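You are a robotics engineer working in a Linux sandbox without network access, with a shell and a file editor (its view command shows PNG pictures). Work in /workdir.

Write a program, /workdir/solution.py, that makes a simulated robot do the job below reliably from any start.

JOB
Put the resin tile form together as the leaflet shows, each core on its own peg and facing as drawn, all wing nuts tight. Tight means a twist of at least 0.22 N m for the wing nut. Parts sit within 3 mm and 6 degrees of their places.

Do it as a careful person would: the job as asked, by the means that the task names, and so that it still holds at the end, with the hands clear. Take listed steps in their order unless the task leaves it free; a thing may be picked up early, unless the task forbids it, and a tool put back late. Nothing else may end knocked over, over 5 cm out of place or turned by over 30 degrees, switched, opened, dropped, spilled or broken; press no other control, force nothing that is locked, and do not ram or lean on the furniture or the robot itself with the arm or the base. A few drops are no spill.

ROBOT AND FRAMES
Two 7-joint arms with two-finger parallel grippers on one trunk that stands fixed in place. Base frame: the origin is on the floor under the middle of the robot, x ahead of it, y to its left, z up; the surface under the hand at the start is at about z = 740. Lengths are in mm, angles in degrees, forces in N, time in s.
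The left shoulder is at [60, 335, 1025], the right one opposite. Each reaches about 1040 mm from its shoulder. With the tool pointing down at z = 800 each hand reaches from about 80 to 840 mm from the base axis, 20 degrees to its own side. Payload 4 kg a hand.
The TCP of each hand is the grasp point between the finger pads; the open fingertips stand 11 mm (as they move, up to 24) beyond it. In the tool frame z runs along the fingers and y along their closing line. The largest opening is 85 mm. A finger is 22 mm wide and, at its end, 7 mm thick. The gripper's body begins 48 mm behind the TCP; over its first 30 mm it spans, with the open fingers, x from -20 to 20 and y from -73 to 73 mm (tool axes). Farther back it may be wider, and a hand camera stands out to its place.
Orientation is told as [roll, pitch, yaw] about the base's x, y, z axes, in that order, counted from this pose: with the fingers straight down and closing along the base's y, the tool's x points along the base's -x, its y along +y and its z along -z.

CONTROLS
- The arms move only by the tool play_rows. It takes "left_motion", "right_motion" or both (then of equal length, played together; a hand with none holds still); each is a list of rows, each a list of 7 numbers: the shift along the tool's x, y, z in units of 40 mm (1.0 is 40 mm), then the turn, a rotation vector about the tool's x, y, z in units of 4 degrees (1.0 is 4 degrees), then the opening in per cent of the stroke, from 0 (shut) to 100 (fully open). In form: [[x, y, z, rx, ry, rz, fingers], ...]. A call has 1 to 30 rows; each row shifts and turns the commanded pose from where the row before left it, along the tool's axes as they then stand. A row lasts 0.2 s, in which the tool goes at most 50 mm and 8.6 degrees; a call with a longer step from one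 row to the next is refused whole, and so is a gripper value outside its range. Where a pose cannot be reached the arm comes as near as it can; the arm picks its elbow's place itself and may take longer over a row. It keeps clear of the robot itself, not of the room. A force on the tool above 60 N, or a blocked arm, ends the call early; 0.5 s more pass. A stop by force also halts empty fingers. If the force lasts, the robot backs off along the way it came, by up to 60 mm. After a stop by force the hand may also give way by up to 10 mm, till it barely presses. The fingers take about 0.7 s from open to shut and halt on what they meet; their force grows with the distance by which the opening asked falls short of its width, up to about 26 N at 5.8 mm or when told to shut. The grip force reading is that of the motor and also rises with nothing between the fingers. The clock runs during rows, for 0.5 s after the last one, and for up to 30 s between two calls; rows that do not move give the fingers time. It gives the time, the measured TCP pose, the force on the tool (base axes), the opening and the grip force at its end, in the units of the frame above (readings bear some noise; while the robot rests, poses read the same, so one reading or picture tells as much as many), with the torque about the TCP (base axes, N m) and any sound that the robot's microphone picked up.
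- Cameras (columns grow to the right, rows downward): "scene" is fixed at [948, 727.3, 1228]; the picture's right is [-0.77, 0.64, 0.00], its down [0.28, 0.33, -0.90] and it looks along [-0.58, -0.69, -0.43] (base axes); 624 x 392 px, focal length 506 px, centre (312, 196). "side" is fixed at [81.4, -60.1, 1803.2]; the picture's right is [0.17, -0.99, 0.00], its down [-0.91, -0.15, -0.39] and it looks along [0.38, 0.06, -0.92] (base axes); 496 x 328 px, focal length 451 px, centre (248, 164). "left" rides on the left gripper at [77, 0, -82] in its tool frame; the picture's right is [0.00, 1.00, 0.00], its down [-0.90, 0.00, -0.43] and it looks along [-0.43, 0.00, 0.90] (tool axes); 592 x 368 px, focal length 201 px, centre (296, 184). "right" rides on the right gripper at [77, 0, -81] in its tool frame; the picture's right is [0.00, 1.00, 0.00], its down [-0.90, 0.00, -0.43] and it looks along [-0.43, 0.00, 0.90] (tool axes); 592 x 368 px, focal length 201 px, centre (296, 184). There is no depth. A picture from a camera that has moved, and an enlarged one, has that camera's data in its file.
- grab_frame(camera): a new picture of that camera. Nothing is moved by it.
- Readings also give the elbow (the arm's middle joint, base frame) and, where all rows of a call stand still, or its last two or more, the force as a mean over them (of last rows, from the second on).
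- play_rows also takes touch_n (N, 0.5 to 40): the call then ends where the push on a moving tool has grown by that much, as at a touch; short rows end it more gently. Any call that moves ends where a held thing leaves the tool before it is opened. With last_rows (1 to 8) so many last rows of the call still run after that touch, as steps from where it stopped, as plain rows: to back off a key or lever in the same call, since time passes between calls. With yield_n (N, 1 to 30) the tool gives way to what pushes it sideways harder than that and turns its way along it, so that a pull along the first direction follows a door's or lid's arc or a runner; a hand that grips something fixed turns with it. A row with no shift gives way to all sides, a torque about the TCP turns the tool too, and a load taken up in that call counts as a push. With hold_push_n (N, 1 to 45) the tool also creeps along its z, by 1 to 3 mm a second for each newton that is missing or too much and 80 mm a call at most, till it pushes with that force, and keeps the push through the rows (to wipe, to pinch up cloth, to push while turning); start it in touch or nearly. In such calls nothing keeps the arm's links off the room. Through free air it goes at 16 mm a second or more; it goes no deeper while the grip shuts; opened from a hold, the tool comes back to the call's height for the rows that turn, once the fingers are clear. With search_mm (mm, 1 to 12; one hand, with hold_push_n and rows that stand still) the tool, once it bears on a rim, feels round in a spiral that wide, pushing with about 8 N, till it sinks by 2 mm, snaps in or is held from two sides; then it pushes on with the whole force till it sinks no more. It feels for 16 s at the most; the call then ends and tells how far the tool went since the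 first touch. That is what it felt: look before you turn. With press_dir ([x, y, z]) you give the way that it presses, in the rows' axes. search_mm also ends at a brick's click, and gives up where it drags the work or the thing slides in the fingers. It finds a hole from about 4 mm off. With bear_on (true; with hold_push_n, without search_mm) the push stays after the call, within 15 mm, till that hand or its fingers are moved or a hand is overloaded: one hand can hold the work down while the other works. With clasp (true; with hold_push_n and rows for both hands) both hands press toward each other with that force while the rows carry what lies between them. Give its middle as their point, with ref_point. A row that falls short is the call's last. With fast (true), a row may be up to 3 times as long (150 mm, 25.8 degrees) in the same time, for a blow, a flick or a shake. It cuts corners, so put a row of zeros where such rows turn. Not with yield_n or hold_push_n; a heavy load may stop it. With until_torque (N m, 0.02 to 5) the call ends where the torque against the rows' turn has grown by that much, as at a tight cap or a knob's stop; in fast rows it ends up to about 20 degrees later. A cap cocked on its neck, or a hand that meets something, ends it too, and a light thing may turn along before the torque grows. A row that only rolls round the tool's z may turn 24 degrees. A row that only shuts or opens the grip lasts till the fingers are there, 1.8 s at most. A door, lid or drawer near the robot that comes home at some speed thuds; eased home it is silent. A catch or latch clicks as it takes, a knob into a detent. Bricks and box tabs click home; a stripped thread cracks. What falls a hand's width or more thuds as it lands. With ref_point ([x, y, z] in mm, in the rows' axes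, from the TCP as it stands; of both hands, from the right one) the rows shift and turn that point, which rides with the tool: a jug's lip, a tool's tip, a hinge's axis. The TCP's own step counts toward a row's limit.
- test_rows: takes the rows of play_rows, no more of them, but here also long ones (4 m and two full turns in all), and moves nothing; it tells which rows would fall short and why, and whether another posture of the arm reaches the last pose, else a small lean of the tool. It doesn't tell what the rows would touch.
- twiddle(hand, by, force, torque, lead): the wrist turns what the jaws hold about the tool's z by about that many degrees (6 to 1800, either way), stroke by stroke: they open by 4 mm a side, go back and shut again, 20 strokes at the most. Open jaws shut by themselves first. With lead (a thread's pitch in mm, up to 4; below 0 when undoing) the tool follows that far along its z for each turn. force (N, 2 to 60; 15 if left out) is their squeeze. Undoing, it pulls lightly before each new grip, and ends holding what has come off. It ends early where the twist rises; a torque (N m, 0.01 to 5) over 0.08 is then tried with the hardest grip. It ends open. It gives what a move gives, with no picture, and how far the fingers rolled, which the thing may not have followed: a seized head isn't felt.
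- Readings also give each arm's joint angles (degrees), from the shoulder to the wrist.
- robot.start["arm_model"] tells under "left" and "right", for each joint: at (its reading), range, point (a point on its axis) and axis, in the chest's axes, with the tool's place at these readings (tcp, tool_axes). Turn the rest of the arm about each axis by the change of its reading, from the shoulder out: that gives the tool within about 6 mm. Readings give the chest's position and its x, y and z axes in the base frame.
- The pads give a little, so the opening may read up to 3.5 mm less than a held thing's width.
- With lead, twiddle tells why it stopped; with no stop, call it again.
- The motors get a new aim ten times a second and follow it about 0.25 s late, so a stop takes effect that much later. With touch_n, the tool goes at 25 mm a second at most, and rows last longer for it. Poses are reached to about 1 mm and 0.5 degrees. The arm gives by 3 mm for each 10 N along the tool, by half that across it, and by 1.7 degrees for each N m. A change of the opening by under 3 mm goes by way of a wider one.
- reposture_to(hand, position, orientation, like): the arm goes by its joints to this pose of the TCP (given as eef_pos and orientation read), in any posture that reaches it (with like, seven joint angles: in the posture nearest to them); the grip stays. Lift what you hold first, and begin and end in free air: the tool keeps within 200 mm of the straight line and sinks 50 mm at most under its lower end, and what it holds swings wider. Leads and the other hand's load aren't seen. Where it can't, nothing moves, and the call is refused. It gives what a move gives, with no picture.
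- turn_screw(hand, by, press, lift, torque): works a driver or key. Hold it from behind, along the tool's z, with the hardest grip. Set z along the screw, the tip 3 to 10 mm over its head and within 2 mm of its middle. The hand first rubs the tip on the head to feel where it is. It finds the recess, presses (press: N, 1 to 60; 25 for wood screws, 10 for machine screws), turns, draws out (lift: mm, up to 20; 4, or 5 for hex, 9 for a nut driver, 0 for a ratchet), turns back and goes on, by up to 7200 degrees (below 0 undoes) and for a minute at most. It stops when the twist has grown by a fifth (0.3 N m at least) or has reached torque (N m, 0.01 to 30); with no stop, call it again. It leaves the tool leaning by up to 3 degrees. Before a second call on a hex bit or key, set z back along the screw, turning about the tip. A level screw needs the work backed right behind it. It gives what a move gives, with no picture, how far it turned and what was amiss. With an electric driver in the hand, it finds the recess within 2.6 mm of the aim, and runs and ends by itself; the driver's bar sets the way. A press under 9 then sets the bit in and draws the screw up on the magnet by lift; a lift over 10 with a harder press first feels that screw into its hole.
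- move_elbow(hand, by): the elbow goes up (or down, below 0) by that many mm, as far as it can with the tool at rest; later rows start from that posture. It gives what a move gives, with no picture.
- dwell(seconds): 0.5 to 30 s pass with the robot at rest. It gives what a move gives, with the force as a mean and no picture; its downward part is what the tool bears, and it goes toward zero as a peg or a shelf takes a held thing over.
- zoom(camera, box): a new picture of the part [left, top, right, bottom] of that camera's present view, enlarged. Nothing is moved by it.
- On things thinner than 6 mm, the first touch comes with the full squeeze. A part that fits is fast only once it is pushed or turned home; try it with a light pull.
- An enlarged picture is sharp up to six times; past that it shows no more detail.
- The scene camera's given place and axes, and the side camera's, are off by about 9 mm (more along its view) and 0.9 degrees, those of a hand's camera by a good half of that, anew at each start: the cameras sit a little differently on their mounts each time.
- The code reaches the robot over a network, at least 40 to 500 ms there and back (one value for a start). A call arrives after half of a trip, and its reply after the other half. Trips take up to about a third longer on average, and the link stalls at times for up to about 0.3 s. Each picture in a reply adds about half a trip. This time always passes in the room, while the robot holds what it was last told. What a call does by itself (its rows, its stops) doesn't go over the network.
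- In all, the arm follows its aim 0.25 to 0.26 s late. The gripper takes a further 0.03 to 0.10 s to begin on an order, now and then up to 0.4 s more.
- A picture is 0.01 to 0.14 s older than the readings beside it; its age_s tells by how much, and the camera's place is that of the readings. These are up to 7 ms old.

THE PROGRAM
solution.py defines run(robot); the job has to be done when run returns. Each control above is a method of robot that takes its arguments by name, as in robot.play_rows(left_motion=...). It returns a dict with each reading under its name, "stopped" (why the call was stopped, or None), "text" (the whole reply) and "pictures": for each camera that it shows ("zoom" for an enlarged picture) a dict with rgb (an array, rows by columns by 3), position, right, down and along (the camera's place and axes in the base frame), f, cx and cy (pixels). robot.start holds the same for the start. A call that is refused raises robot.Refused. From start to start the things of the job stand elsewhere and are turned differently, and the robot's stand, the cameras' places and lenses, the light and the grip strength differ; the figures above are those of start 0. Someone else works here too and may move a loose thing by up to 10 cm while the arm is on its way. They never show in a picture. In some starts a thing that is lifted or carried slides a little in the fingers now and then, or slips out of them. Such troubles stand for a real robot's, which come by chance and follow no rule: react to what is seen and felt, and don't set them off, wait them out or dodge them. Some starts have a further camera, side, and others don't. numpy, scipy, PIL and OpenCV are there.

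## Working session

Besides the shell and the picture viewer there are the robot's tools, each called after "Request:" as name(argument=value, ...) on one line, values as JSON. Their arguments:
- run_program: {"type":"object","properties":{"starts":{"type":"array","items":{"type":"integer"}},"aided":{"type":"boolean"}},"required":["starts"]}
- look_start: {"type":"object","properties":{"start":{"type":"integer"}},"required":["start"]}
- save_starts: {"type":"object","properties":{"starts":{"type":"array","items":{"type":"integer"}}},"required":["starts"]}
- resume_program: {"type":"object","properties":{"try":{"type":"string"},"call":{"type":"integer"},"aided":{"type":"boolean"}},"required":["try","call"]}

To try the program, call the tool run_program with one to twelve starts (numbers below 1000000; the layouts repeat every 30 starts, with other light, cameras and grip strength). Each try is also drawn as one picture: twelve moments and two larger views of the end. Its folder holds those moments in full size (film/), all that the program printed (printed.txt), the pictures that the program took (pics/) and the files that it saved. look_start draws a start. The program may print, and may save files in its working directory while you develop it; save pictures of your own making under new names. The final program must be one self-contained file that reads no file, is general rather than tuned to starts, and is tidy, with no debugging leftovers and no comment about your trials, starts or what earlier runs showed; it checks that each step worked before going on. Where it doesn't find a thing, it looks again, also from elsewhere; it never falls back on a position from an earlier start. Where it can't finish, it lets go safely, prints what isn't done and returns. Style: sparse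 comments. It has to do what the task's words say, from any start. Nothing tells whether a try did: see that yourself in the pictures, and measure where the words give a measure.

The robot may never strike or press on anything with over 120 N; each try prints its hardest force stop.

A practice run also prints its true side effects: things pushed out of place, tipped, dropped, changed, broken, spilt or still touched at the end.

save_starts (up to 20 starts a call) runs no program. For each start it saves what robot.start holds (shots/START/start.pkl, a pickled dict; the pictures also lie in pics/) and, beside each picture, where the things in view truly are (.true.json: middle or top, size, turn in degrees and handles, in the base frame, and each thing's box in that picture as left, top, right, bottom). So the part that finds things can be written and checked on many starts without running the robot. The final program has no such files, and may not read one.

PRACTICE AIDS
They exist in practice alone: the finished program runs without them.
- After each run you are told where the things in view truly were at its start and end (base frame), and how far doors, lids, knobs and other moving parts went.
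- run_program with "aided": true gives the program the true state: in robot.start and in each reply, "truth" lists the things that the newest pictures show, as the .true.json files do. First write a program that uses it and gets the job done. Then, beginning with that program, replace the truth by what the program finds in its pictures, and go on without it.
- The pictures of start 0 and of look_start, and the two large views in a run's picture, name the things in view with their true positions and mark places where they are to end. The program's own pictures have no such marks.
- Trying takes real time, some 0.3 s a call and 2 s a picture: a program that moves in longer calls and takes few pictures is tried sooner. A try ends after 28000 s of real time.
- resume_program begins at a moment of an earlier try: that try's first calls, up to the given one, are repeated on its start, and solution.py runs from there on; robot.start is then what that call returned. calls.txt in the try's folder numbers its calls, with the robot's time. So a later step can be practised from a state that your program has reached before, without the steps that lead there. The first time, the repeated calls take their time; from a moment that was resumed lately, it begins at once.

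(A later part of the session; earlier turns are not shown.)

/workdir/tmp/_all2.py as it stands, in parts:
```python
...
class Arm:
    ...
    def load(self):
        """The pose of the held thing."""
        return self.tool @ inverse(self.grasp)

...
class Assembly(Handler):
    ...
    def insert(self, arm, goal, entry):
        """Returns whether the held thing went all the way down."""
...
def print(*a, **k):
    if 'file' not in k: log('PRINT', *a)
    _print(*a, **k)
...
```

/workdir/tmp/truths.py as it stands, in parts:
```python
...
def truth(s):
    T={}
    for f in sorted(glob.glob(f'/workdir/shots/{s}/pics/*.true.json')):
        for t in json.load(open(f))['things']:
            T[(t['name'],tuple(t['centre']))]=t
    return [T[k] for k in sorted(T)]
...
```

View /workdir/tmp/v.jpg

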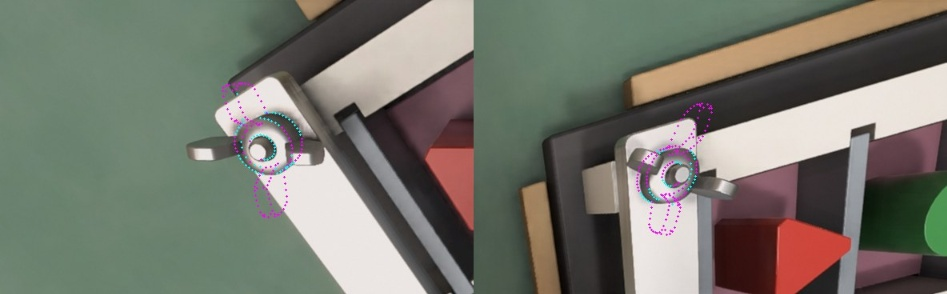

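```bash
cd /workdir && grep -n "blocked" runs/013_start3/log.txt | head -2 | cut -c1-200; n=$(grep -n "blocked" runs/013_start3/log.txt | head -1 | cut -d: -f1); sed -n "$((n-14)),$((n+1))p" runs/013_start3/log.txt | cut -c1-170; echo; awk '/===== clamp bar \[0.00 -117/{f=1} f' runs/013_start17/log.txt | grep -v "  travel\|  locate\|settle\|candidate" | cut -c1-170 | head -24; python - <<'E'
import pickle
s=pickle.load(open('shots/0/start.pkl','rb'))
m=s['arm_model']['right']
for k,v in m.items(): print(k,v)
E
```

```text
361:619   stop call 387 stopped in row 6 (right hand): the arm was blocked (forearm on something outside); the commanded pose is now the measured one
362:619 PRINT divider: stopped in row 6 (right hand): the arm was blocked (forearm on something outside); the commanded pose is now the measured one; trying again
576 located divider [636.6 -289.5 767.8]^[-0.0 0.0]0.0 0.94 moved (1.33 3.13) true[0.4 0.5 0.2]y-90t0 #38
576 plan right 1.09 0 grasp [0.0 0.0 25.4]v[-0 -0]180 6 tool [636.6 -289.5 793.2]v[-0 0]-180
576   travel right [636.6 -289.5 833.2]v[-0 0]-180 5
582 last look 0.96 (0.13 0.05) true[0.4 0.4 0.2]y-90t0 #39
587 gripped 6.10 6 [-0.1 -0.8 0.2]^[0.1 -0.1]-0.2 F[-0.4 0.3 0.2]T[-0.01 -0.01 -0.03]
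589   travel right [562.8 50.3 889.6]v[-0 -0]-1 5
596 in hand 6.10 0.83 [0.7 -0.7 0.6][-0.0 -0.3 -0.3] | slid 0.82 [0.3 -0.7 1.3][-0.0 -1.0 -0.3] true[0.6 -0.1 -0.7]y89t0 #40
596 goal 0 0.00 [561.8 49.6 816.5]v[0 -0]179
596   travel right [561.8 49.6 856.5]v[0 -0]179 5
608 lowered False lag [-0.0 0.0 -0.4]^[-0.1 0.4]-0.0 at [0.6 0.2 -0.6]^[0.1 0.1]-0.0 F[-0.8 1.6 2.1]T[0.04 0.09 0.01]
611 confirm 0.94 [-0.1 -1.3 -0.0]^[-0.0 -0.0]-0.1 true[0.4 1.0 0.3]y-91t0 #41
611 ===== divider [0.65 0.44 21.00] 0
611   travel right [299.7 -630.8 894.0]v[0 -0]-105 5
616   travel right [318.5 -786.1 877.4]v[13 -15]-105 5
619   stop call 387 stopped in row 6 (right hand): the arm was blocked (forearm on something outside); the commanded pose is now the measured one
619 PRINT divider: stopped in row 6 (right hand): the arm was blocked (forearm on something outside); the commanded pose is now the measured one; trying again

1347 ===== clamp bar [0.00 -117.00 39.00] 0
1358 located clamp bar [409.9 475.9 745.2]^[0.0 0.0]25.6 0.76 moved (0.96 2.28) true[1.1 1.1 -0.2]y-64t0 #103
1358 plan left 2.00 3 grasp [18.0 -0.0 22.7]v[0 0]180 22 tool [426.1 483.6 767.9]v[0 0]-154
1365 last look 0.91 (0.14 0.03) true[0.9 1.1 -0.2]y-64t0 #104
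1371 gripped 22.10 22 [-3.5 0.0 -3.8]^[0.1 -0.0]-0.4 F[-0.8 0.8 0.2]T[0.00 0.01 0.00]
1372 in hand 22.10 0.89 [1.4 -0.8 0.8][-0.1 -0.7 0.2] | slid 0.90 [1.3 -0.8 1.2][-0.1 -1.1 0.2] true[3.0 -1.8 0.1]y-64t0 #105
1372 goal 0 1.05 [523.6 -120.2 836.5]v[0 -1]180
1378   stop call 761 stopped in row 24 (left hand): the held thing left the tool; the commanded pose is now the measured one
1378 PRINT clamp bar: stopped in row 24 (left hand): the held thing left the tool; the commanded pose is now the measured one; trying again
1378 ===== clamp bar [0.00 -117.00 39.00] 1
1387 located clamp bar [488.8 -0.0 796.9]^[-7.8 89.1]75.7 0.52 moved (37.10 109.27) true[25.2 116.0 12.1]y90t0 #106
1396 NOT located clamp bar 14 #107
1396 plan right 9.60 None grasp [-53.5 32.0 0.0]^[77.9 45.0]30.0 10 tool [491.8 -39.8 844.8]v[11 0]-85
1409 last look 0.27 (0.07 0.03) true[25.3 116.1 12.1]y90t0 #108
1409 PRINT clamp bar: it seems to have been moved; trying again
1409 ===== clamp bar [0.00 -117.00 39.00] 2
1416 NOT located clamp bar 14 #109
1430 located clamp bar [455.3 -55.0 796.0]^[0.4 77.9]90.0 0.71 moved (64.39 22.87) true[58.7 171.0 13.0]y90t0 #110
1439 located clamp bar [467.5 -57.3 775.9]^[0.7 62.8]88.3 0.57 moved (23.68 15.13) true[46.5 173.3 33.1]y90t0 #111
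1447 located clamp bar [459.6 -41.0 775.6]^[0.3 63.5]89.7 0.81 moved (18.16 1.44) true[54.4 157.0 33.4]y90t0 #112
1447 drag [459.6 -41.0 811.6]v[-0 -0]180 [-28.19 10.26 0.00] 4.40
1457   stop call 808 stopped in row 4 (left hand): the force on the tool changed by as much as was asked; the commanded pose now lies on the row's line, as far along as t
1460 dragged [430.1 -28.6 806.0]v[0 -0]-180 F[0.0 0.5 -0.4]T[0.02 0.05 -0.03]
1461 ===== clamp bar [0.00 -117.00 39.00] 3
at [-36.06, 34.86, -80.36, 82.35, 34.32, 90.77, 138.3]
range [[-175.0, 175.0], [-126.0, 126.0], [-175.0, 175.0], [2.0, 145.0], [-175.0, 175.0], [-117.0, 117.0], [-175.0, 175.0]]
point [[60.0, -330.0, -128.4], [56.8, -334.3, 0.0], [150.3, -410.3, 172.6], [244.0, -477.2, 348.8], [396.1, -334.7, 355.4], [475.1, -264.2, 356.9], [475.1, -263.9, 189.5]]
axis [[0.0, 0.0, 1.0], [0.5887, 0.8084, 0.0], [-0.4621, 0.3365, -0.8205], [-0.5553, 0.6116, 0.5636], [-0.7468, -0.6649, -0.0143], [-0.665, 0.7469, -0.0001], [-0.0007, -0.0005, 1.0]]
slides [False, False, False, False, False, False, False]
tcp [475.2, -263.9, 47.4]
tool_axes [[-1.0, 0.0003, -0.0007], [0.0003, 1.0, 0.0005], [0.0007, 0.0005, -1.0]]
```

```bash
cd /workdir && for s in 0 1 3 4 14 17; do echo "== $s"; grep "gripped\|PRINT\|SOUND" runs/013_start$s/log.txt | awk '{ if ($2=="gripped") printf "%s%s%s ", $5,$6,substr($7,1,5); else if (n++<9) {printf "\n  %s\n", substr($0,1,130)} }' | cut -c1-420; echo; done
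```

```text
== 0
[0.3-0.6-0.6] 
  189 PRINT liner: stopped in row 16 (left hand): the held thing left the tool; the commanded pose is now the measured one; trying a
[-2.7-3.0-0.8] [0.1-0.0-2.0] [1.9-2.91.9]^ [-2.10.83.0]^ [0.2-0.10.3]^ [-7.20.03.8]^ [-1.21.3-2.0] [-0.3-0.1-0.6] [-0.0-0.6-0.5] 
  689 PRINT divider: stopped in row 14 (right hand): the held thing left the tool; the commanded pose is now the measured one; tryin
[0.90.71.0]^ 
  721 PRINT divider: the fingers did not close on it; trying again
[0.01.5-0.3] [-4.61.82.0]^ [-0.4-2.30.6]^ [0.1-0.3-0.5] [-0.6-0.5-0.3] [-1.4-0.23.5]^ [0.9-5.0-3.9] [-0.8-0.92.9]^ [-3.81.02.5]^ [-0.50.30.9]^ 
  1577 PRINT wing nut: a wing nut is not where it was; trying again
[0.20.10.5]^ [-0.5-2.1-0.8] [1.3-1.40.6]^ [0.60.6-0.3] [0.00.2-0.7] [0.4-0.4-0.8] [-0.50.0-0.6] [-0.40.20.0]^ [0.30.5-0.6] [-0.7-0.10.1]^ 
  2063 PRINT Stopped: a wing nut could not be put in its place

  2066 PRINT Not done: 4 x wing nut.

== 1
[-0.20.4-0.0] [-0.1-0.1-1.2] [-1.11.40.2]^ [-1.8-1.20.4]^ [0.20.40.3]^ [-3.1-2.02.6]^ [4.0-0.9-1.5] [-1.40.4-1.7] [-3.41.13.9]^ [-0.2-1.61.2]^ [-0.40.30.6]^ [-1.1-0.6-0.1] [0.6-2.62.9]^ [0.40.5-0.6] [-2.50.90.0]^ [0.0-2.60.4]^ 
  1272 PRINT wing nut: it is nowhere to be seen; trying again

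  1388 PRINT wing nut: it seems to have been moved; trying again
[-0.30.2-0.0] [-1.5-0.21.3]^ 
  1688 PRINT wing nut: a wing nut is not where it was; trying again
[-0.41.5-0.8] [4.80.81.5]^ 
  1794 SOUND thud, thud, thud, thud

  1796 SOUND thud, thud, thud, thud
[2.9-2.2-7.3] 
  1849 PRINT wing nut: the fingers did not close on it; trying again
[-1.40.3-3.1] 
  1871 PRINT wing nut: the fingers did not close on it; trying again
[3.1-0.7-4.9] 
  1901 PRINT wing nut: the fingers did not close on it; trying again
[-4.4-0.7-6.6] 
  1923 PRINT wing nut: the fingers did not close on it; trying again
[2.10.1-2.1] 

== 3
[0.5-0.1-1.5] [1.20.4-0.5] [1.0-2.71.8]^ [-1.01.8-2.0] [0.3-0.0-0.1] [-3.3-0.06.0]^ [-0.1-0.80.2]^ 
  619 PRINT divider: stopped in row 6 (right hand): the arm was blocked (forearm on something outside); the commanded pose is now th

  624 PRINT divider: stopped in row 7 (right hand): the arm was blocked (forearm on something outside); the commanded pose is now th

  629 PRINT divider: stopped in row 7 (right hand): the arm was blocked (forearm on something outside); the commanded pose is now th

  635 PRINT divider: stopped in row 7 (right hand): the arm was blocked (forearm on something outside); the commanded pose is now th

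  640 PRINT divider: stopped in row 7 (right hand): the arm was blocked (forearm on something outside); the commanded pose is now th

  646 PRINT divider: stopped in row 7 (right hand): the arm was blocked (forearm on something outside); the commanded pose is now th

  650 PRINT divider: stopped in row 7 (right hand): the arm was blocked (forearm on something outside); the commanded pose is now th

  656 PRINT divider: stopped in row 7 (right hand): the arm was blocked (forearm on something outside); the commanded pose is now th

  661 PRINT divider: stopped in row 7 (right hand): the arm was blocked (forearm on something outside); the commanded pose is now th

== 4
[-0.70.41.6]^ [-1.92.03.7]^ [1.10.61.1]^ [-1.1-0.8-1.0] [-1.0-0.8-0.9] [-2.71.93.9]^ [2.7-1.41.1]^ [-2.9-0.21.3]^ [-1.1-0.41.4]^ [3.0-0.2-2.8] 
  791 PRINT divider: it seems to have been moved; trying again
[1.0-0.50.8]^ 
  823 PRINT divider: the fingers did not close on it; trying again

  840 PRINT divider: a divider is not where it was; trying again
[0.51.10.4]^ [-0.60.30.6]^ [-0.6-1.32.6]^ [-2.7-3.2-1.9] [-0.4-1.0-1.5] [0.9-0.5-2.1] 
  1234 PRINT blue core: it seems to have been moved; trying again
[-3.3-0.50.7]^ [0.4-0.23.7]^ [-0.21.02.6]^ [0.6-0.7-0.7] [-1.7-6.6-0.5] 
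  1685 PRINT wing nut: it seems to have been moved; trying again
[1.01.31.1]^ 
  1782 PRINT wing nut: a wing nut is not where it was; trying again
[-1.22.9-2.7] [-0.61.6-3.0] [1.40.7-0.0] 
  2014 SOUND thud
[-0.7-2.61.5]^ 
  2125 SOUND thud, thud, thud, thud

  2144 PRINT wing nut: it seems to have been moved; trying again
[-1.8-0.12.9]^ [-2.04.21.4]^ 

== 14
[0.7-0.70.6]^ [0.5-0.10.3]^ [-1.0-0.01.3]^ [-1.2-0.7-0.6] [-2.3-1.41.1]^ [0.7-0.20.9]^ [-1.5-2.72.8]^ [-0.9-0.10.1]^ 
  741 PRINT divider: stopped in row 7 (right hand): the arm was blocked (forearm on something outside); the commanded pose is now th

  746 PRINT divider: stopped in row 7 (right hand): the arm was blocked (forearm on something outside); the commanded pose is now th

  751 PRINT divider: stopped in row 7 (right hand): the arm was blocked (forearm on something outside); the commanded pose is now th

  756 PRINT divider: stopped in row 7 (right hand): the force on the tool passed its limit at 60 N (the readings are from after the 

  761 PRINT divider: stopped in row 7 (right hand): the arm was blocked (forearm on something outside); the commanded pose is now th

  766 PRINT divider: stopped in row 7 (right hand): the arm was blocked (forearm on something outside); the commanded pose is now th

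  771 PRINT divider: stopped in row 7 (right hand): the arm was blocked (forearm on something outside); the commanded pose is now th

  776 PRINT divider: stopped in row 7 (right hand): the arm was blocked (forearm on something outside); the commanded pose is now th

  781 PRINT divider: stopped in row 7 (right hand): the arm was blocked (forearm on something outside); the commanded pose is now th

== 17
[0.50.3-0.6] 
  195 PRINT liner: stopped in row 19 (left hand): the held thing left the tool; the commanded pose is now the measured one; trying a
[0.70.8-0.1] [0.0-1.20.8]^ [7.0-2.41.9]^ [-0.60.60.5]^ [-0.5-1.00.4]^ [5.0-1.26.0]^ [2.7-0.45.4]^ [-0.90.51.2]^ [-0.80.10.3]^ [-1.60.6-1.1] 
  827 PRINT red core: it seems to have been moved; trying again
[1.05.82.0]^ [1.3-0.80.9]^ [-0.11.3-0.6] [0.84.14.4]^ [-0.40.00.6]^ 
  1173 PRINT blue core: the fingers met something; trying again
[-0.3-0.2-0.6] [-0.02.2-0.9] [0.1-3.0-2.7] [1.60.71.5]^ [-3.50.0-3.8] 
  1378 PRINT clamp bar: stopped in row 24 (left hand): the held thing left the tool; the commanded pose is now the measured one; try

  1409 PRINT clamp bar: it seems to have been moved; trying again

  1702 PRINT Stopped: a clamp bar could not be put in its place

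  1706 PRINT Not done: 1 x clamp bar, 4 x wing nut.
```

```bash
cd /workdir && n=$(grep -n "blocked" runs/013_start14/log.txt | head -1 | cut -d: -f1); sed -n "$((n-3)),$((n))p" runs/013_start14/log.txt | cut -c1-170; grep -h "travel" runs/013_start*/log.txt | awk '{gsub(/[\[\]]/," "); if ($5>680||$5<-680) print $3,$4,$5,$6}' | sort | uniq | awk 'NR%3==0' | head -30 | tr '\n' ';'; ls runs/013_start3/film | head -20; python -c "
import cv2,glob,numpy as np
fs=sorted(glob.glob('runs/013_start3/film/*'))
im=cv2.imread(fs[-2]); print(im.shape)
a=cv2.imread('shots/3/pics/000_scene.png'); b=cv2.imread('shots/14/pics/000_scene.png')
print(a.shape if a is not None else glob.glob('shots/3/pics/*'))
cv2.imwrite('tmp/v.jpg', im)"
```

```text
731   travel left [380.0 480.0 1030.0]v[0 -0]90 5
735   travel right [387.8 -574.0 893.4]v[0 -0]-75 5
738   travel right [368.0 -723.7 874.7]v[15 -13]-105 5
741   stop call 439 stopped in row 7 (right hand): the arm was blocked (forearm on something outside); the commanded pose is now the measured one
right 368.0 -723.7 874.7;00_0s.png
01_26s.png
02_53s.png
03_78s.png
04_103s.png
05_158s.png
06_229s.png
07_288s.png
08_361s.png
09_447s.png
10_561s.png
11_678s.png
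(400, 640, 3)
(392, 624, 3)
```

View /workdir/tmp/v.jpg

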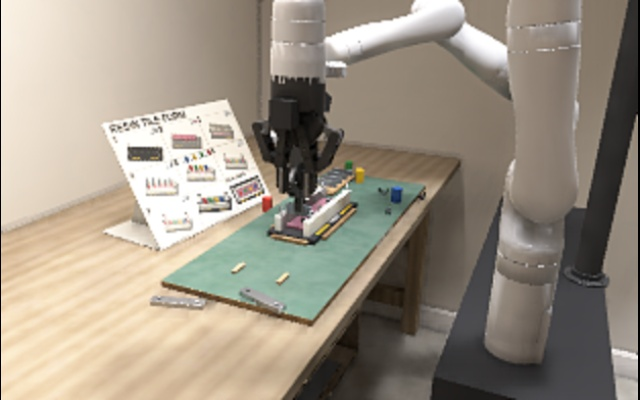

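```bash
cd /workdir && cat > tmp/w1.py <<'E'
import cv2,numpy as np,pickle,json
ims=[]
for s in (3,14,0,7,22,27):
    st=pickle.load(open(f'shots/{s}/start.pkl','rb')); p=st['pictures']['scene']
    im=p['rgb'][...,::-1].copy()
    R=np.array([p['right'],p['down'],p['along']])
    def pr(P):
        q=R@(np.array(P,float)-p['position']); return tuple(np.rint(q[:2]/q[2]*p['f']+[p['cx'],p['cy']]).astype(int))
    for y,c in ((-700,(0,255,0)),(-800,(0,255,255)),(-900,(0,0,255)),(-1000,(255,0,0))):
        cv2.line(im,pr((300,y,740)),pr((1000,y,740)),c,1)
    ims.append(cv2.resize(im,(520,327)))
    print(s,np.round(p['position']))
cv2.imwrite('tmp/v.jpg',np.vstack([np.hstack(ims[:3]),np.hstack(ims[3:])]))
E
python tmp/w1.py; cat tmp/truths.py | head -30
```

```text
3 [  57. 1182. 1275.]
14 [ 114.  817. 1263.]
0 [ 948.  727. 1228.]
7 [ -54.  860. 1106.]
22 [ 236.  874. 1308.]
27 [  50. 1145. 1146.]
import json,glob
def truth(s):
    T={}
    for f in sorted(glob.glob(f'/workdir/shots/{s}/pics/*.true.json')):
        for t in json.load(open(f))['things']:
            T[(t['name'],tuple(t['centre']))]=t
    return [T[k] for k in sorted(T)]
if __name__=='__main__':
  import sys
  for s in range(int(sys.argv[1]),int(sys.argv[2])):
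    print('--',s)
    o={}
    for t in truth(s):
        c=t['centre']
        o.setdefault(t['name'],[]).append('(%d,%d,%d y%d%s)'%(*c,t['yaw'],' T%d'%t['tilt'] if t['tilt'] else '')+''.join(f' {k}={v}' for k,v in t.items() if k not in('name','centre','size','yaw','tilt','foot_top_z','box')))
    print(' | '.join(k.replace(' core','')+' '+' '.join(v if k!='divider' else [v[0],v[-1],str(len(v))]) for k,v in o.items()))
```

View /workdir/tmp/v.jpg

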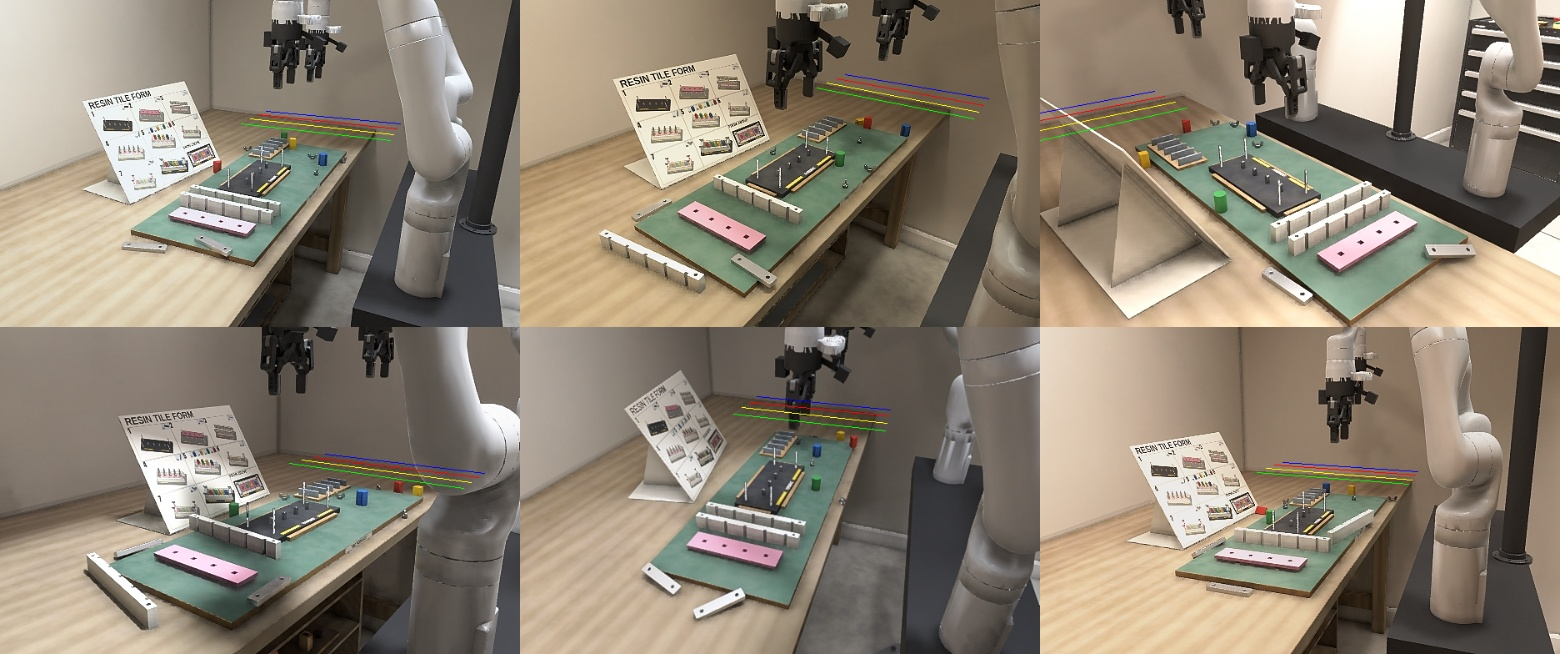

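```bash
cd /workdir && for s in 3 14; do grep "found divider\|^[0-9]* board\|candidate divider" runs/013_start$s/log.txt | cut -c1-110 | head -22; done; cat > tmp/w2.py <<'E'
import sys; sys.path.insert(0,'tmp')
from truths import truth
import numpy as np
rng={}
for s in range(30):
    ts=truth(s); pl=[t for t in ts if 'plate' in t['name']]
    if not pl: print(s,[t['name'] for t in ts]); continue
    c=np.array(pl[0]['centre'])
    for t in ts: rng.setdefault(t['name'],[]).append(np.array(t['centre'])-c)
    if s in (3,14,0,7,22,27): print(s,c,pl[0]['yaw'])
for k,v in rng.items(): print(k,len(v),np.min(v,0),np.max(v,0))
E
python tmp/w2.py
```

```text
120 board [562.1 -0.6 769.7]^[0.0 0.0]-0.0 [852.6 72.7 874.4]^[-8.9 -59.6]-98.3
120   candidate divider [636.6 -290.5 766.9]^[-3.1 0.0]0.1 0.88 214.71 True
120 found divider [636.6 -290.5 766.9]^[-3.1 0.0]0.1 0.88 214.71
120   candidate divider [636.6 -205.7 767.4]^[-0.6 -0.3]0.1 0.88 148.01 True
120 found divider [636.6 -205.7 767.4]^[-0.6 -0.3]0.1 0.88 148.01
120   candidate divider [314.8 -643.3 780.9]^[0.9 0.2]-0.1 0.89 93.96 False
120   candidate divider [314.7 -644.5 776.6]^[1.2 0.2]179.9 0.88 93.49 False
120   candidate divider [314.6 -649.5 758.4]^[2.3 0.2]179.8 0.87 90.82 True
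120 found divider [314.6 -649.5 758.4]^[2.3 0.2]179.8 0.87 90.82
120   candidate divider [314.6 -654.4 756.0]^[-16.7 0.3]179.7 0.90 89.89 False
120   candidate divider [316.0 -643.5 780.3]^[1.0 6.0]178.2 0.84 82.54 True
120 found divider [316.0 -643.5 780.3]^[1.0 6.0]178.2 0.84 82.54
120   candidate divider [316.0 -643.5 780.4]^[1.0 -6.0]1.7 0.82 81.23 False
120   candidate divider [315.9 -646.1 771.0]^[1.6 7.2]177.8 0.82 78.74 False
120   candidate divider [317.2 -653.2 759.4]^[-15.3 -0.1]180.0 0.83 76.82 False
120   candidate divider [315.8 -649.7 757.9]^[2.5 7.6]177.6 0.77 70.69 False
120   candidate divider [313.2 -644.4 765.3]^[-12.6 8.6]-0.9 0.80 70.07 False
120   candidate divider [317.2 -639.5 784.9]^[-17.0 -0.0]0.4 0.77 66.91 False
120   candidate divider [317.2 -648.3 776.7]^[-15.7 -0.1]-180.0 0.84 62.75 False
120   candidate divider [314.6 -655.1 761.3]^[-102.7 -0.4]179.9 0.82 58.30 False
120   candidate divider [314.6 -654.3 764.8]^[-104.7 -0.4]-178.8 0.85 57.82 False
120   candidate divider [315.3 -647.1 776.8]^[15.2 5.5]177.5 0.82 53.16 False
130 board [613.1 50.4 769.3]^[-0.0 0.0]0.1 [897.2 113.4 877.3]^[-5.4 -60.0]-94.8
130   candidate divider [688.1 -154.3 768.1]^[3.3 2.7]-0.4 0.87 139.56 True
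130 found divider [688.1 -154.3 768.1]^[3.3 2.7]-0.4 0.87 139.56
130   candidate divider [688.4 -154.0 768.1]^[4.9 1.0]180.0 0.87 138.55 False
130   candidate divider [688.4 -154.0 768.2]^[4.8 1.0]-0.0 0.88 138.47 False
130   candidate divider [690.1 -153.0 789.6]^[-11.8 1.0]0.1 0.79 131.00 True
130 found divider [690.1 -153.0 789.6]^[-11.8 1.0]0.1 0.79 131.00
130   candidate divider [689.9 -155.0 768.3]^[-0.2 1.8]179.9 0.87 125.75 False
130   candidate divider [691.5 -156.4 768.3]^[-6.2 -4.0]-179.4 0.82 120.68 False
130   candidate divider [367.2 -599.3 756.3]^[-17.0 1.2]-179.7 0.91 90.97 True
130 found divider [367.2 -599.3 756.3]^[-17.0 1.2]-179.7 0.91 90.97
130   candidate divider [367.6 -587.9 781.1]^[1.4 1.9]179.7 0.88 90.64 True
130 found divider [367.6 -587.9 781.1]^[1.4 1.9]179.7 0.88 90.64
130   candidate divider [367.6 -588.9 777.6]^[1.6 1.9]179.7 0.88 90.42 False
130   candidate divider [365.6 -593.9 774.0]^[-15.6 13.7]-1.7 0.91 89.99 False
130   candidate divider [367.4 -590.7 771.1]^[2.0 1.9]179.7 0.88 89.71 True
130 found divider [367.4 -590.7 771.1]^[2.0 1.9]179.7 0.88 89.71
130   candidate divider [366.6 -594.6 772.3]^[-16.7 6.3]179.6 0.91 89.14 False
130   candidate divider [367.1 -594.3 758.5]^[2.8 1.9]179.8 0.87 88.54 False
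130   candidate divider [366.0 -596.2 766.0]^[-15.6 8.8]179.0 0.90 86.94 False
130   candidate divider [366.0 -598.0 759.7]^[-15.5 7.8]179.1 0.89 85.85 False
130   candidate divider [367.7 -584.7 782.9]^[-18.2 1.1]-0.1 0.82 75.28 False
0 ['blue cross core', 'clamp bar', 'clamp bar', 'divider', 'divider', 'divider', 'divider', 'divider', 'floor liner', 'green round core', 'grooved wall', 'grooved wall', 'red triangle core', 'wing nut', 'wing nut', 'yellow diamond core']
1 ['blue cross core', 'clamp bar', 'clamp bar', 'divider', 'divider', 'divider', 'divider', 'divider', 'floor liner', 'green round core', 'grooved wall', 'grooved wall', 'red triangle core', 'wing nut', 'wing nut', 'yellow diamond core']
2 ['blue cross core', 'clamp bar', 'clamp bar', 'divider', 'divider', 'divider', 'divider', 'divider', 'floor liner', 'green round core', 'grooved wall', 'grooved wall', 'red triangle core', 'wing nut', 'wing nut', 'yellow diamond core']
3 ['blue cross core', 'clamp bar', 'clamp bar', 'divider', 'divider', 'divider', 'divider', 'divider', 'floor liner', 'green round core', 'grooved wall', 'grooved wall', 'red triangle core', 'wing nut', 'wing nut', 'yellow diamond core']
4 ['blue cross core', 'clamp bar', 'clamp bar', 'divider', 'divider', 'divider', 'divider', 'divider', 'floor liner', 'green round core', 'grooved wall', 'grooved wall', 'red triangle core', 'wing nut', 'wing nut', 'yellow diamond core']
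5 ['blue cross core', 'clamp bar', 'clamp bar', 'divider', 'divider', 'divider', 'divider', 'divider', 'floor liner', 'green round core', 'grooved wall', 'grooved wall', 'red triangle core', 'wing nut', 'wing nut', 'yellow diamond core']
6 ['blue cross core', 'clamp bar', 'clamp bar', 'divider', 'divider', 'divider', 'divider', 'divider', 'floor liner', 'green round core', 'grooved wall', 'grooved wall', 'red triangle core', 'wing nut', 'wing nut', 'yellow diamond core']
7 ['blue cross core', 'clamp bar', 'clamp bar', 'divider', 'divider', 'divider', 'divider', 'divider', 'floor liner', 'green round core', 'grooved wall', 'grooved wall', 'red triangle core', 'wing nut', 'wing nut', 'yellow diamond core']
8 ['blue cross core', 'clamp bar', 'clamp bar', 'divider', 'divider', 'divider', 'divider', 'divider', 'floor liner', 'green round core', 'grooved wall', 'grooved wall', 'red triangle core', 'wing nut', 'wing nut', 'yellow diamond core']
9 ['blue cross core', 'clamp bar', 'clamp bar', 'divider', 'divider', 'divider', 'divider', 'divider', 'floor liner', 'green round core', 'grooved wall', 'grooved wall', 'red triangle core', 'wing nut', 'wing nut', 'yellow diamond core']
10 ['blue cross core', 'clamp bar', 'clamp bar', 'divider', 'divider', 'divider', 'divider', 'divider', 'floor liner', 'green round core', 'grooved wall', 'grooved wall', 'red triangle core', 'wing nut', 'wing nut', 'yellow diamond core']
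11 ['blue cross core', 'clamp bar', 'clamp bar', 'divider', 'divider', 'divider', 'divider', 'divider', 'floor liner', 'green round core', 'grooved wall', 'grooved wall', 'red triangle core', 'wing nut', 'wing nut', 'yellow diamond core']
12 ['blue cross core', 'clamp bar', 'clamp bar', 'divider', 'divider', 'divider', 'divider', 'divider', 'floor liner', 'green round core', 'grooved wall', 'grooved wall', 'red triangle core', 'wing nut', 'wing nut', 'yellow diamond core']
13 ['blue cross core', 'clamp bar', 'clamp bar', 'divider', 'divider', 'divider', 'divider', 'divider', 'floor liner', 'green round core', 'grooved wall', 'grooved wall', 'red triangle core', 'wing nut', 'wing nut', 'yellow diamond core']
14 ['blue cross core', 'clamp bar', 'clamp bar', 'divider', 'divider', 'divider', 'divider', 'divider', 'floor liner', 'green round core', 'grooved wall', 'grooved wall', 'red triangle core', 'wing nut', 'wing nut', 'yellow diamond core']
15 ['blue cross core', 'clamp bar', 'clamp bar', 'divider', 'divider', 'divider', 'divider', 'divider', 'floor liner', 'green round core', 'grooved wall', 'grooved wall', 'red triangle core', 'wing nut', 'wing nut', 'yellow diamond core']
16 ['blue cross core', 'clamp bar', 'clamp bar', 'divider', 'divider', 'divider', 'divider', 'divider', 'floor liner', 'green round core', 'grooved wall', 'grooved wall', 'red triangle core', 'wing nut', 'wing nut', 'yellow diamond core']
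17 ['blue cross core', 'clamp bar', 'clamp bar', 'divider', 'divider', 'divider', 'divider', 'divider', 'floor liner', 'green round core', 'grooved wall', 'grooved wall', 'red triangle core', 'wing nut', 'wing nut', 'yellow diamond core']
18 ['blue cross core', 'clamp bar', 'clamp bar', 'divider', 'divider', 'divider', 'divider', 'divider', 'floor liner', 'green round core', 'grooved wall', 'grooved wall', 'red triangle core', 'wing nut', 'wing nut', 'yellow diamond core']
19 ['blue cross core', 'clamp bar', 'clamp bar', 'divider', 'divider', 'divider', 'divider', 'divider', 'floor liner', 'green round core', 'grooved wall', 'grooved wall', 'red triangle core', 'wing nut', 'wing nut', 'yellow diamond core']
20 ['blue cross core', 'clamp bar', 'clamp bar', 'divider', 'divider', 'divider', 'divider', 'divider', 'floor liner', 'green round core', 'grooved wall', 'grooved wall', 'red triangle core', 'wing nut', 'wing nut', 'yellow diamond core']
21 ['blue cross core', 'clamp bar', 'clamp bar', 'divider', 'divider', 'divider', 'divider', 'divider', 'floor liner', 'green round core', 'grooved wall', 'grooved wall', 'red triangle core', 'wing nut', 'wing nut', 'yellow diamond core']
22 ['blue cross core', 'clamp bar', 'clamp bar', 'divider', 'divider', 'divider', 'divider', 'divider', 'floor liner', 'green round core', 'grooved wall', 'grooved wall', 'red triangle core', 'wing nut', 'wing nut', 'yellow diamond core']
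23 ['blue cross core', 'clamp bar', 'clamp bar', 'divider', 'divider', 'divider', 'divider', 'divider', 'floor liner', 'green round core', 'grooved wall', 'grooved wall', 'red triangle core', 'wing nut', 'wing nut', 'yellow diamond core']
24 ['blue cross core', 'clamp bar', 'clamp bar', 'divider', 'divider', 'divider', 'divider', 'divider', 'floor liner', 'green round core', 'grooved wall', 'grooved wall', 'red triangle core', 'wing nut', 'wing nut', 'yellow diamond core']
25 ['blue cross core', 'clamp bar', 'clamp bar', 'divider', 'divider', 'divider', 'divider', 'divider', 'floor liner', 'green round core', 'grooved wall', 'grooved wall', 'red triangle core', 'wing nut', 'wing nut', 'yellow diamond core']
26 ['blue cross core', 'clamp bar', 'clamp bar', 'divider', 'divider', 'divider', 'divider', 'divider', 'floor liner', 'green round core', 'grooved wall', 'grooved wall', 'red triangle core', 'wing nut', 'wing nut', 'yellow diamond core']
27 ['blue cross core', 'clamp bar', 'clamp bar', 'divider', 'divider', 'divider', 'divider', 'divider', 'floor liner', 'green round core', 'grooved wall', 'grooved wall', 'red triangle core', 'wing nut', 'wing nut', 'yellow diamond core']
28 ['blue cross core', 'clamp bar', 'clamp bar', 'divider', 'divider', 'divider', 'divider', 'divider', 'floor liner', 'green round core', 'grooved wall', 'grooved wall', 'red triangle core', 'wing nut', 'wing nut', 'yellow diamond core']
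29 ['blue cross core', 'clamp bar', 'clamp bar', 'divider', 'divider', 'divider', 'divider', 'divider', 'floor liner', 'green round core', 'grooved wall', 'grooved wall', 'red triangle core', 'wing nut', 'wing nut', 'yellow diamond core']
```

```bash
cd /workdir && cat src/d_vision.py
```

```text
# ---------------------------------------------------------------- seeing

BINS = 12
COLOURS = {'red': (3, 14, 0.3, 1), 'green': (120, 22, 0.33, 1), 'yellow': (48, 15, 0.4, 1),
           'blue': (217, 25, 0.25, 1), 'pink': (335, 35, 0.03, 0.6), 'grey': (0, 180, 0, 0.27)}
LOOSE = np.diag([0.05, 0.05, 0.05, 0.005, 0.005, 0.005])
LEVEL = np.diag([0.05, 0.05, 20, 200, 200, 0.005])
FLAT = np.diag([0.05, 0.05, 1e5, 1e6, 1e6, 0.005])
random = np.random.default_rng(0)


class View:
    def __init__(self, picture, arm):
        self.rgb, self.f, self.arm = picture['rgb'], picture['f'], arm
        self.middle = np.array([picture['cx'], picture['cy']]) - 0.5
        self.size = np.array(self.rgb.shape[1::-1])
        self.tool = camera_pose(picture) @ inverse(arm.mount)
        self.fingers = Thing(fingers(round(arm.width)), self.tool)
        self.novelty = 1.0

    @property
    def camera(self):
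        return self.tool @ self.arm.mount @ self.arm.mount_error

    def project(self, points):
        q = apply(inverse(self.camera), points)
        return q[..., :2] / np.maximum(q[..., 2:], 1) * self.f + self.middle

    def rays(self, uv):
        uv = (np.asarray(uv, float) - self.middle) / self.f
        return np.concatenate([uv, np.ones_like(uv[..., :1])], -1) @ self.camera[:3, :3].T

    def on_level(self, uv, z):
        rays, eye = self.rays(uv), self.camera[:3, 3]
        return eye + rays * ((z - eye[2]) / np.minimum(rays[..., 2], -1e-3))[..., None]

    def shows(self, uv):
        return ((uv > 1) & (uv < self.size - 2)).all(-1)

    def covers(self, poses, edges):
        """Which of the poses may bring some of the edges into the picture."""
        q = apply(inverse(self.camera), poses[:, :3, 3])
        margin = self.f * np.linalg.norm(edges[:, 0], axis=1).max() / np.maximum(q[:, 2:], 1)
        return np.flatnonzero((np.abs(self.project(poses[:, :3, 3]) - self.size / 2) < self.size / 2 + margin).all(1))

    def pixel(self, uv):
        uv = np.clip(uv + 0.5, 0, self.size - 1).astype(int)
        return uv[..., 1], uv[..., 0]

    def edges(self):
        """Edge points: places, directions, strengths, and for each pixel and direction the nearest one."""
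        lab = cv2.cvtColor(self.rgb.astype(np.float32) / 255, cv2.COLOR_RGB2Lab)
        lab = cv2.GaussianBlur(lab, (0, 0), 0.9 + self.f / 2500)
        gx, gy = (cv2.Scharr(lab, cv2.CV_32F, *order) / 32 for order in ((1, 0), (0, 1)))
        xx, yy, xy = ((a * b).sum(2) for a, b in ((gx, gx), (gy, gy), (gx, gy)))
        slope = np.sqrt((xx + yy + np.hypot(xx - yy, 2 * xy)) / 2)
        across = np.arctan2(2 * xy, xx - yy) / 2
        floor = max(2.5 * np.median(slope), 0.7)
        v, u = np.nonzero(slope > floor)
        normal = np.array([np.sin(across[v, u]), np.cos(across[v, u])])
        here = slope[v, u]
        back, on, *aside = (ndimage.map_coordinates(slope, [v, u] + k * normal, order=1, mode='nearest')
                            for k in (-1, 1, -4, 4, -6, 6))
        crest = (here > back) & (here >= on) & (np.minimum(*aside[:2]) < 0.6 * here) & (np.max(aside, 0) < 4 * here)
        offset = (back - on) / np.minimum(back + on - 2 * here, -1e-6) / 2
        places = ([v, u] + offset * normal)[::-1].T[crest]
        v, u = v[crest], u[crest]
        directions = across[v, u] + np.pi / 2
        nearest = np.zeros((BINS, *slope.shape), np.int32)
        for k in range(BINS):
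            chosen = np.flatnonzero(np.abs(np.cos(directions - k * np.pi / BINS)) > np.cos(1.1 * np.pi / BINS))
            if len(chosen):
                blank = np.ones(slope.shape, np.uint8)
                blank[v[chosen], u[chosen]] = 0
                labels = cv2.distanceTransformWithLabels(blank, cv2.DIST_L2, 5, labelType=cv2.DIST_LABEL_PIXEL)[1]
                nearest[k] = 1 + chosen[labels - 1]
        strengths = np.minimum(here[crest] / (3 * floor), 1)
        return np.vstack([[-1e4, -1e4], places]), np.append(0, directions), np.append(0, strengths), nearest

    def hsv(self):
        return cv2.cvtColor(cv2.GaussianBlur(self.rgb.astype(np.float32) / 255, (0, 0), 1), cv2.COLOR_RGB2HSV)

    def coloured(self, colour, uv):
        hue, saturation, value = np.moveaxis(self.hsv[self.pixel(uv)], -1, 0)
        middle, spread, least, most = COLOURS[colour]
        return (np.abs(wrap(hue - middle)) <= spread) & (saturation >= least) & (saturation <= most)

    def discount(self, things):
        """Makes the edges that known things account for count less."""
        mask = np.zeros(self.rgb.shape[:2], np.uint8)
        for thing in things:
            for solid in thing.shape.solids:
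                uv = np.clip(self.project(apply(thing.T, solid.corners)), -2e4, 2e4).round().astype(np.int32)
                if np.sort(solid.half)[1] < 20 or thing.shape is LEAFLET:
                    cv2.fillConvexPoly(mask, cv2.convexHull(uv), 1)
                else:
                    cv2.polylines(mask, [cv2.convexHull(uv), uv[:len(uv) // 2]], True, 1)
        mask = cv2.dilate(mask, np.ones((7, 7), np.uint8))
        self.novelty = 1 - 0.75 * mask[self.pixel(self.edges[0])]

    def match(self, edges, poses):
        """For each pose and edge sample: place and image normal (camera axes), miss, weight, strength."""
        local = inverse(self.camera) @ poses
        R, p = local[:, :3, :3].astype(np.float32), local[:, :3, 3:].astype(np.float32)
        point, tangent, first, second, worth = edges.astype(np.float32).transpose(1, 2, 0)
        q, t = (R @ point + p).transpose(1, 0, 2), (R @ tangent).transpose(1, 0, 2)
        eye = -(p.transpose(0, 2, 1) @ R)[:, 0]
        a, b = (eye @ n > (n * point).sum(0) for n in (first, second))
        depth = np.maximum(q[2], 1)
        x, y = q[0] / depth, q[1] / depth
        dx, dy = t[0] - x * t[2], t[1] - y * t[2]
        length = np.hypot(dx, dy) + 1e-6
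        uv = np.stack([x, y], -1) * self.f + self.middle.astype(np.float32)
        weight = np.where(a, np.where(b, worth[0], worth[1]), b * worth[2]) * length
        places, _, strengths, nearest = self.edges
        k = nearest[(np.rint(np.arctan2(dy, dx) * BINS / np.pi).astype(int) % BINS, *self.pixel(uv))]
        gap = places[k] - uv
        nx, ny = -dy / length, dx / length
        across = gap[..., 0] * nx + gap[..., 1] * ny
        miss = np.hypot(across, np.maximum(np.abs(gap[..., 0] * ny - gap[..., 1] * nx) - 1, 0))
        scale = depth / self.f
        return Match(q, np.stack([nx, ny, -nx * x - ny * y]), across * scale, miss * scale, scale,
                     weight * self.shows(uv), weight.sum(1), (strengths * self.novelty)[k])


class Match(collections.namedtuple('Match', 'place normal across miss scale weight whole strength')):
    def credit(self, slack):
        return self.strength * np.exp(-0.5 * self.miss ** 2 / (slack ** 2 + (0.7 * self.scale) ** 2))

    def equations(self, slack, camera, pivots):
        """Least-squares terms for a shift and a turn about the pivots, in base axes."""
        normal = np.moveaxis(self.normal, 0, -1) @ camera[:3, :3].T
        lever = apply(camera, np.moveaxis(self.place, 0, -1)) - pivots[:, None]
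        rows = np.concatenate([normal, np.radians(np.cross(lever, normal))], -1)
        weighted = (rows * (self.weight * self.credit(slack))[..., None]).transpose(0, 2, 1)
        return weighted @ rows, (weighted @ self.across[..., None])[..., 0]


def hidden(points, eye, things):
    covered = np.zeros(len(points), bool)
    for thing in things:
        local = inverse(thing.T)
        start, end = apply(local, points), apply(local, eye)
        for solid in thing.shape.solids:
            depth = start @ solid.planes[:, :3].T + solid.planes[:, 3] + 0.4
            rate = (end - start) @ solid.planes[:, :3].T + 1e-9
            enter = np.where(rate < 0, -depth / rate, 0).max(1, initial=0)
            covered |= enter < np.where(rate > 0, -depth / rate, 1).min(1, initial=1)
    return covered


def moved(poses, steps):
    result = poses.copy()
    result[:, :3, :3] = turn(steps[:, 3:]) @ poses[:, :3, :3]
    result[:, :3, 3] += steps[:, :3]
    return result


def align(poses, sights, slacks, stiffness):
    """Pulls poses onto the edges in the views. sights pairs each view with the model edges to use."""
    total = np.zeros((len(poses), 6))
    for slack in slacks:
        A, b = np.tile(stiffness, (len(poses), 1, 1)), -total @ stiffness
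        for view, edges in sights:
            k = view.covers(poses, edges)
            terms = view.match(edges, poses[k]).equations(slack, view.camera, poses[k, :3, 3])
            A[k] += terms[0]
            b[k] += terms[1]
        step = np.linalg.solve(A, b[..., None])[..., 0]
        poses, total = moved(poses, step), total + step
    return poses


def rate(shape, poses, sights, slack):
    """For each pose: the share of its edges and colour that the views bear out, and the sum of the evidence."""
    found, expected, whole, tinted, seen = np.zeros((5, len(poses)))
    inside = (poses[:, :3, :3] @ shape.inside.T + poses[:, :3, 3:]).transpose(0, 2, 1)
    for view, edges in sights:
        k = view.covers(poses, edges)
        match = view.match(edges, poses[k])
        found[k] += (match.weight * match.credit(slack)).sum(1)
        expected[k] += match.weight.sum(1)
        whole[k] = np.maximum(whole[k], match.whole)
        if shape.colour:
            uv = view.project(inside[k])
            tinted[k] += (view.coloured(shape.colour, uv) & view.shows(uv)).sum(1)
            seen[k] += view.shows(uv).sum(1)
    found *= np.minimum(0.3 + tinted / np.maximum(seen, 1), 1) if shape.colour else 1
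    expected = np.maximum(expected, 0.6 * whole + 1)
    return found / expected, found - 0.4 * expected


def in_sight(shape, T, views, others=()):
    points, sights = apply(T, shape.edges[:, 0]), []
    for view in views:
        framed = np.flatnonzero(view.shows(view.project(points)))
        if len(framed):
            edges = shape.edges.copy()
            blockers = [Thing(shape, T), view.fingers, *others]
            edges[framed[hidden(points[framed], view.camera[:3, 3], blockers)], 4] = 0
            sights.append((view, edges))
    return sights


def fit(shape, T, views, others=(), slacks=(2, 1), stiffness=LOOSE):
    """Refines a pose that is roughly right."""
    for stage in (np.repeat(slacks, 3), (0.6, 0.5, 0.4, 0.3, 0.3, 0.3)):
        sights = in_sight(shape, T, views, others)
        if not sights:
            return Thing(shape, T)
        T = align(T[None], sights, stage, stiffness)[0]
    score, evidence = rate(shape, T[None], sights, 0.5)
    return Thing(shape, T, score[0], evidence[0])


def guesses(shape, view, allowed, count, floors):
    """Poses that lay a random edge of the shape onto a random edge point of the view."""
    places, directions, strengths, _ = view.edges
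    along = np.column_stack([np.cos(directions), np.sin(directions)])
    spots = view.on_level(places, np.mean(floors))
    chance = strengths * view.novelty ** 2 * allowed(spots, shape.radius + 10)
    if not chance.any():
        return []
    if shape.colour:
        aside = 3 * along[:, ::-1] * [1, -1]
        chance *= 0.05 + (view.coloured(shape.colour, places + aside) | view.coloured(shape.colour, places - aside))
    k = random.choice(len(places), count, p=chance / chance.sum())
    R = np.array(shape.rests)[random.integers(len(shape.rests), size=count)]
    tilt = random.normal(size=(count, 3)) * [1, min(1, 15 / shape.radius), 0]
    R = turn(tilt * random.choice([0, 20], (count, 1))) @ R
    sample = shape.sketch[random.integers(len(shape.sketch), size=(count, 4))]
    ahead = np.abs(np.einsum('hj,hkj->hk', R[:, 2], sample[:, :, 1])) - 0.3 * np.einsum('hj,hkj->hk', R[:, 2], sample[:, :, 2])
    point, tangent = np.einsum('hij,hkj->khi', R, sample[np.arange(count), ahead.argmin(1), :2])
    height = random.choice(floors, count) - (R[:, 2] @ shape.corners.T).min(1) + point[:, 2]
    spot = view.on_level(places[k], height)
    way = view.on_level(places[k] + along[k], height) - spot
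    yaw = np.degrees(np.arctan2(way[:, 1], way[:, 0]) - np.arctan2(tangent[:, 1], tangent[:, 0]))
    spin = turn(np.outer(yaw + random.choice([0, 180], count), Z))
    poses = np.tile(np.eye(4), (count, 1, 1))
    poses[:, :3, :3], poses[:, :3, 3] = spin @ R, spot - np.einsum('hij,hj->hi', spin, point)
    return poses[allowed(poses[:, :3, 3])]


def distinct(shape, poses, scores, count, apart):
    """The best poses that differ from each other."""
    corners = poses[:, :3, :3] @ shape.inside.T + poses[:, :3, 3:]
    twins = np.array([poses[:, :3, :3] @ R @ shape.inside.T + poses[:, :3, 3:] for R in shape.symmetries])
    scores, chosen = scores.copy(), []
    while len(chosen) < count and scores.max() > 0:
        chosen.append(scores.argmax())
        scores[np.linalg.norm(twins - corners[chosen[-1]], axis=2).max(2).min(0) < apart] = 0
    return poses[chosen]


def search(shape, views, allowed, floors, others=(), count=6, effort=1.0):
    """Likely poses of a shape, the best first. allowed tells which centres may be."""
    sights, seeds, found = [(view, shape.sketch) for view in views], [], []
    coarse = 1.5 + shape.radius / 50
    for view in views:
        view.discount([view.fingers, *others])
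    for sight in sights:
        poses = guesses(shape, sight[0], allowed, int(8000 * effort), floors)
        if len(poses):
            poses = poses[np.argsort(-rate(shape, poses, [sight], coarse)[0])[:500]]
            seeds.append(distinct(shape, poses, rate(shape, poses, sights, coarse)[0], 40, 3))
    if seeds:
        poses = align(np.concatenate(seeds), sights, coarse * np.array([2, 2, 1.5, 1, 1, 0.7, 0.5, 0.4]), 4 * LOOSE)
        scores = rate(shape, poses, sights, 0.8)[0] * allowed(poses[:, :3, 3])
        found = [fit(shape, T, views, others, (1,)) for T in distinct(shape, poses, scores, count, 3)]
    for view in views:
        view.novelty = 1.0
    return sorted(found, key=lambda thing: -thing.evidence)


def calibrate(sightings, arms):
    """Finds the plate's pose and how the cameras sit on the hands from several views of the plate."""
    local, weights = [], []
    for view, T in sightings:
        match = view.match(in_sight(PLATE, T, [view])[0][1], T[None])
        weights.append(np.linalg.cholesky(match.equations(0.5, view.camera, T[None, :3, 3])[0][0] + LOOSE).T)
        local.append(inverse(view.camera) @ T)
    first = sightings[0][1]
    start = np.append(first[:3, 3], np.degrees(np.arctan2(first[1, 0], first[0, 0])))

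    def misfit(values):
        plate, errors = pose(values[:3], turn(values[3] * Z)), values[4:].reshape(-1, 6)
        for arm, error in zip(arms, errors):
            arm.mount_error = pose(error[:3], turn(error[3:]))
        terms = [(errors / [6, 6, 6, 0.6, 0.6, 0.6]).ravel()]
        for (view, _), seen, weight in zip(sightings, local, weights):
            T = view.camera @ seen
            terms.append(weight @ np.append(T[:3, 3] - plate[:3, 3], turn_vector(T[:3, :3] @ plate[:3, :3].T)))
        return np.concatenate(terms)

    values = least_squares(misfit, np.append(start, np.zeros(6 * len(arms))), loss='soft_l1', f_scale=3).x
    misfit(values)
    return pose(values[:3], turn(values[3] * Z))


def fit_leaflet(view, plate):
    """The leaflet leans on its stand somewhere behind the plate and faces it."""
    grid = np.array(list(itertools.product(range(200, 400, 8), range(-160, 161, 8), range(-120, -59, 3))))
    poses = plate @ pose(grid * [1, 1, 0] + 105 * Z, turn(grid[:, 2:] * Z) @ LEAFLET.rests[0])
    sights = [(view, LEAFLET.sketch)]
    scores = np.concatenate([rate(LEAFLET, part, sights, 3)[1] for part in np.array_split(poses, 8)])
    poses = align(poses[np.argsort(-scores)[:200]], sights, (3, 2.5, 2, 2, 1.5, 1, 1, 1), LEVEL)
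    return fit(LEAFLET, poses[rate(LEAFLET, poses, sights, 0.8)[1].argmax()], [view], (), (1,), LEVEL)


def read_plan(view, leaflet):
    """Where the leaflet's plan puts each core and how it is turned, in the form's frame."""
    cell = np.array(list(itertools.product(np.arange(-19, 19.1, 0.5), np.arange(-19, 19.1, 0.5), [0])))
    radius, goals = np.linalg.norm(cell, axis=1), {}
    lab = cv2.cvtColor(view.rgb.astype(np.float32) / 255, cv2.COLOR_RGB2Lab)
    for peg in PEGS:
        uv = view.project(apply(leaflet, PLAN + PLAN_SCALE * (cell + peg * Y) @ turn(90 * Z).T))
        colours = lab[view.pixel(uv)]
        inner, outer = (np.linalg.norm(colours - np.median(colours[ring], 0), axis=1) for ring in (radius < 5, radius > 18))
        drawn = (inner < outer) & (radius < 18)
        core = max(CORES, key=lambda core: view.coloured(core.colour, uv[radius < 5]).sum())
        if not view.shows(uv).all() or not 0.15 < drawn.mean() < 0.6:
            continue

        def likeness(yaw):
            points = (cell - cell[drawn].mean(0)) @ turn(yaw * Z)
            return (drawn == np.any([solid.depth(points) < 0 for solid in core.solids], 0)).mean()
        yaw = max(range(0, 360, 90 if core.keys > 1 else 45), key=likeness)
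        log(core.name, yaw, np.array([likeness(a) for a in range(0, 360, 90 if core.keys > 1 else 45)][:4]), v=2)  #dbg
        if likeness(yaw) > 0.9:
            goals[core] = pose([0, peg, 28], turn(yaw * Z))
    return goals
```

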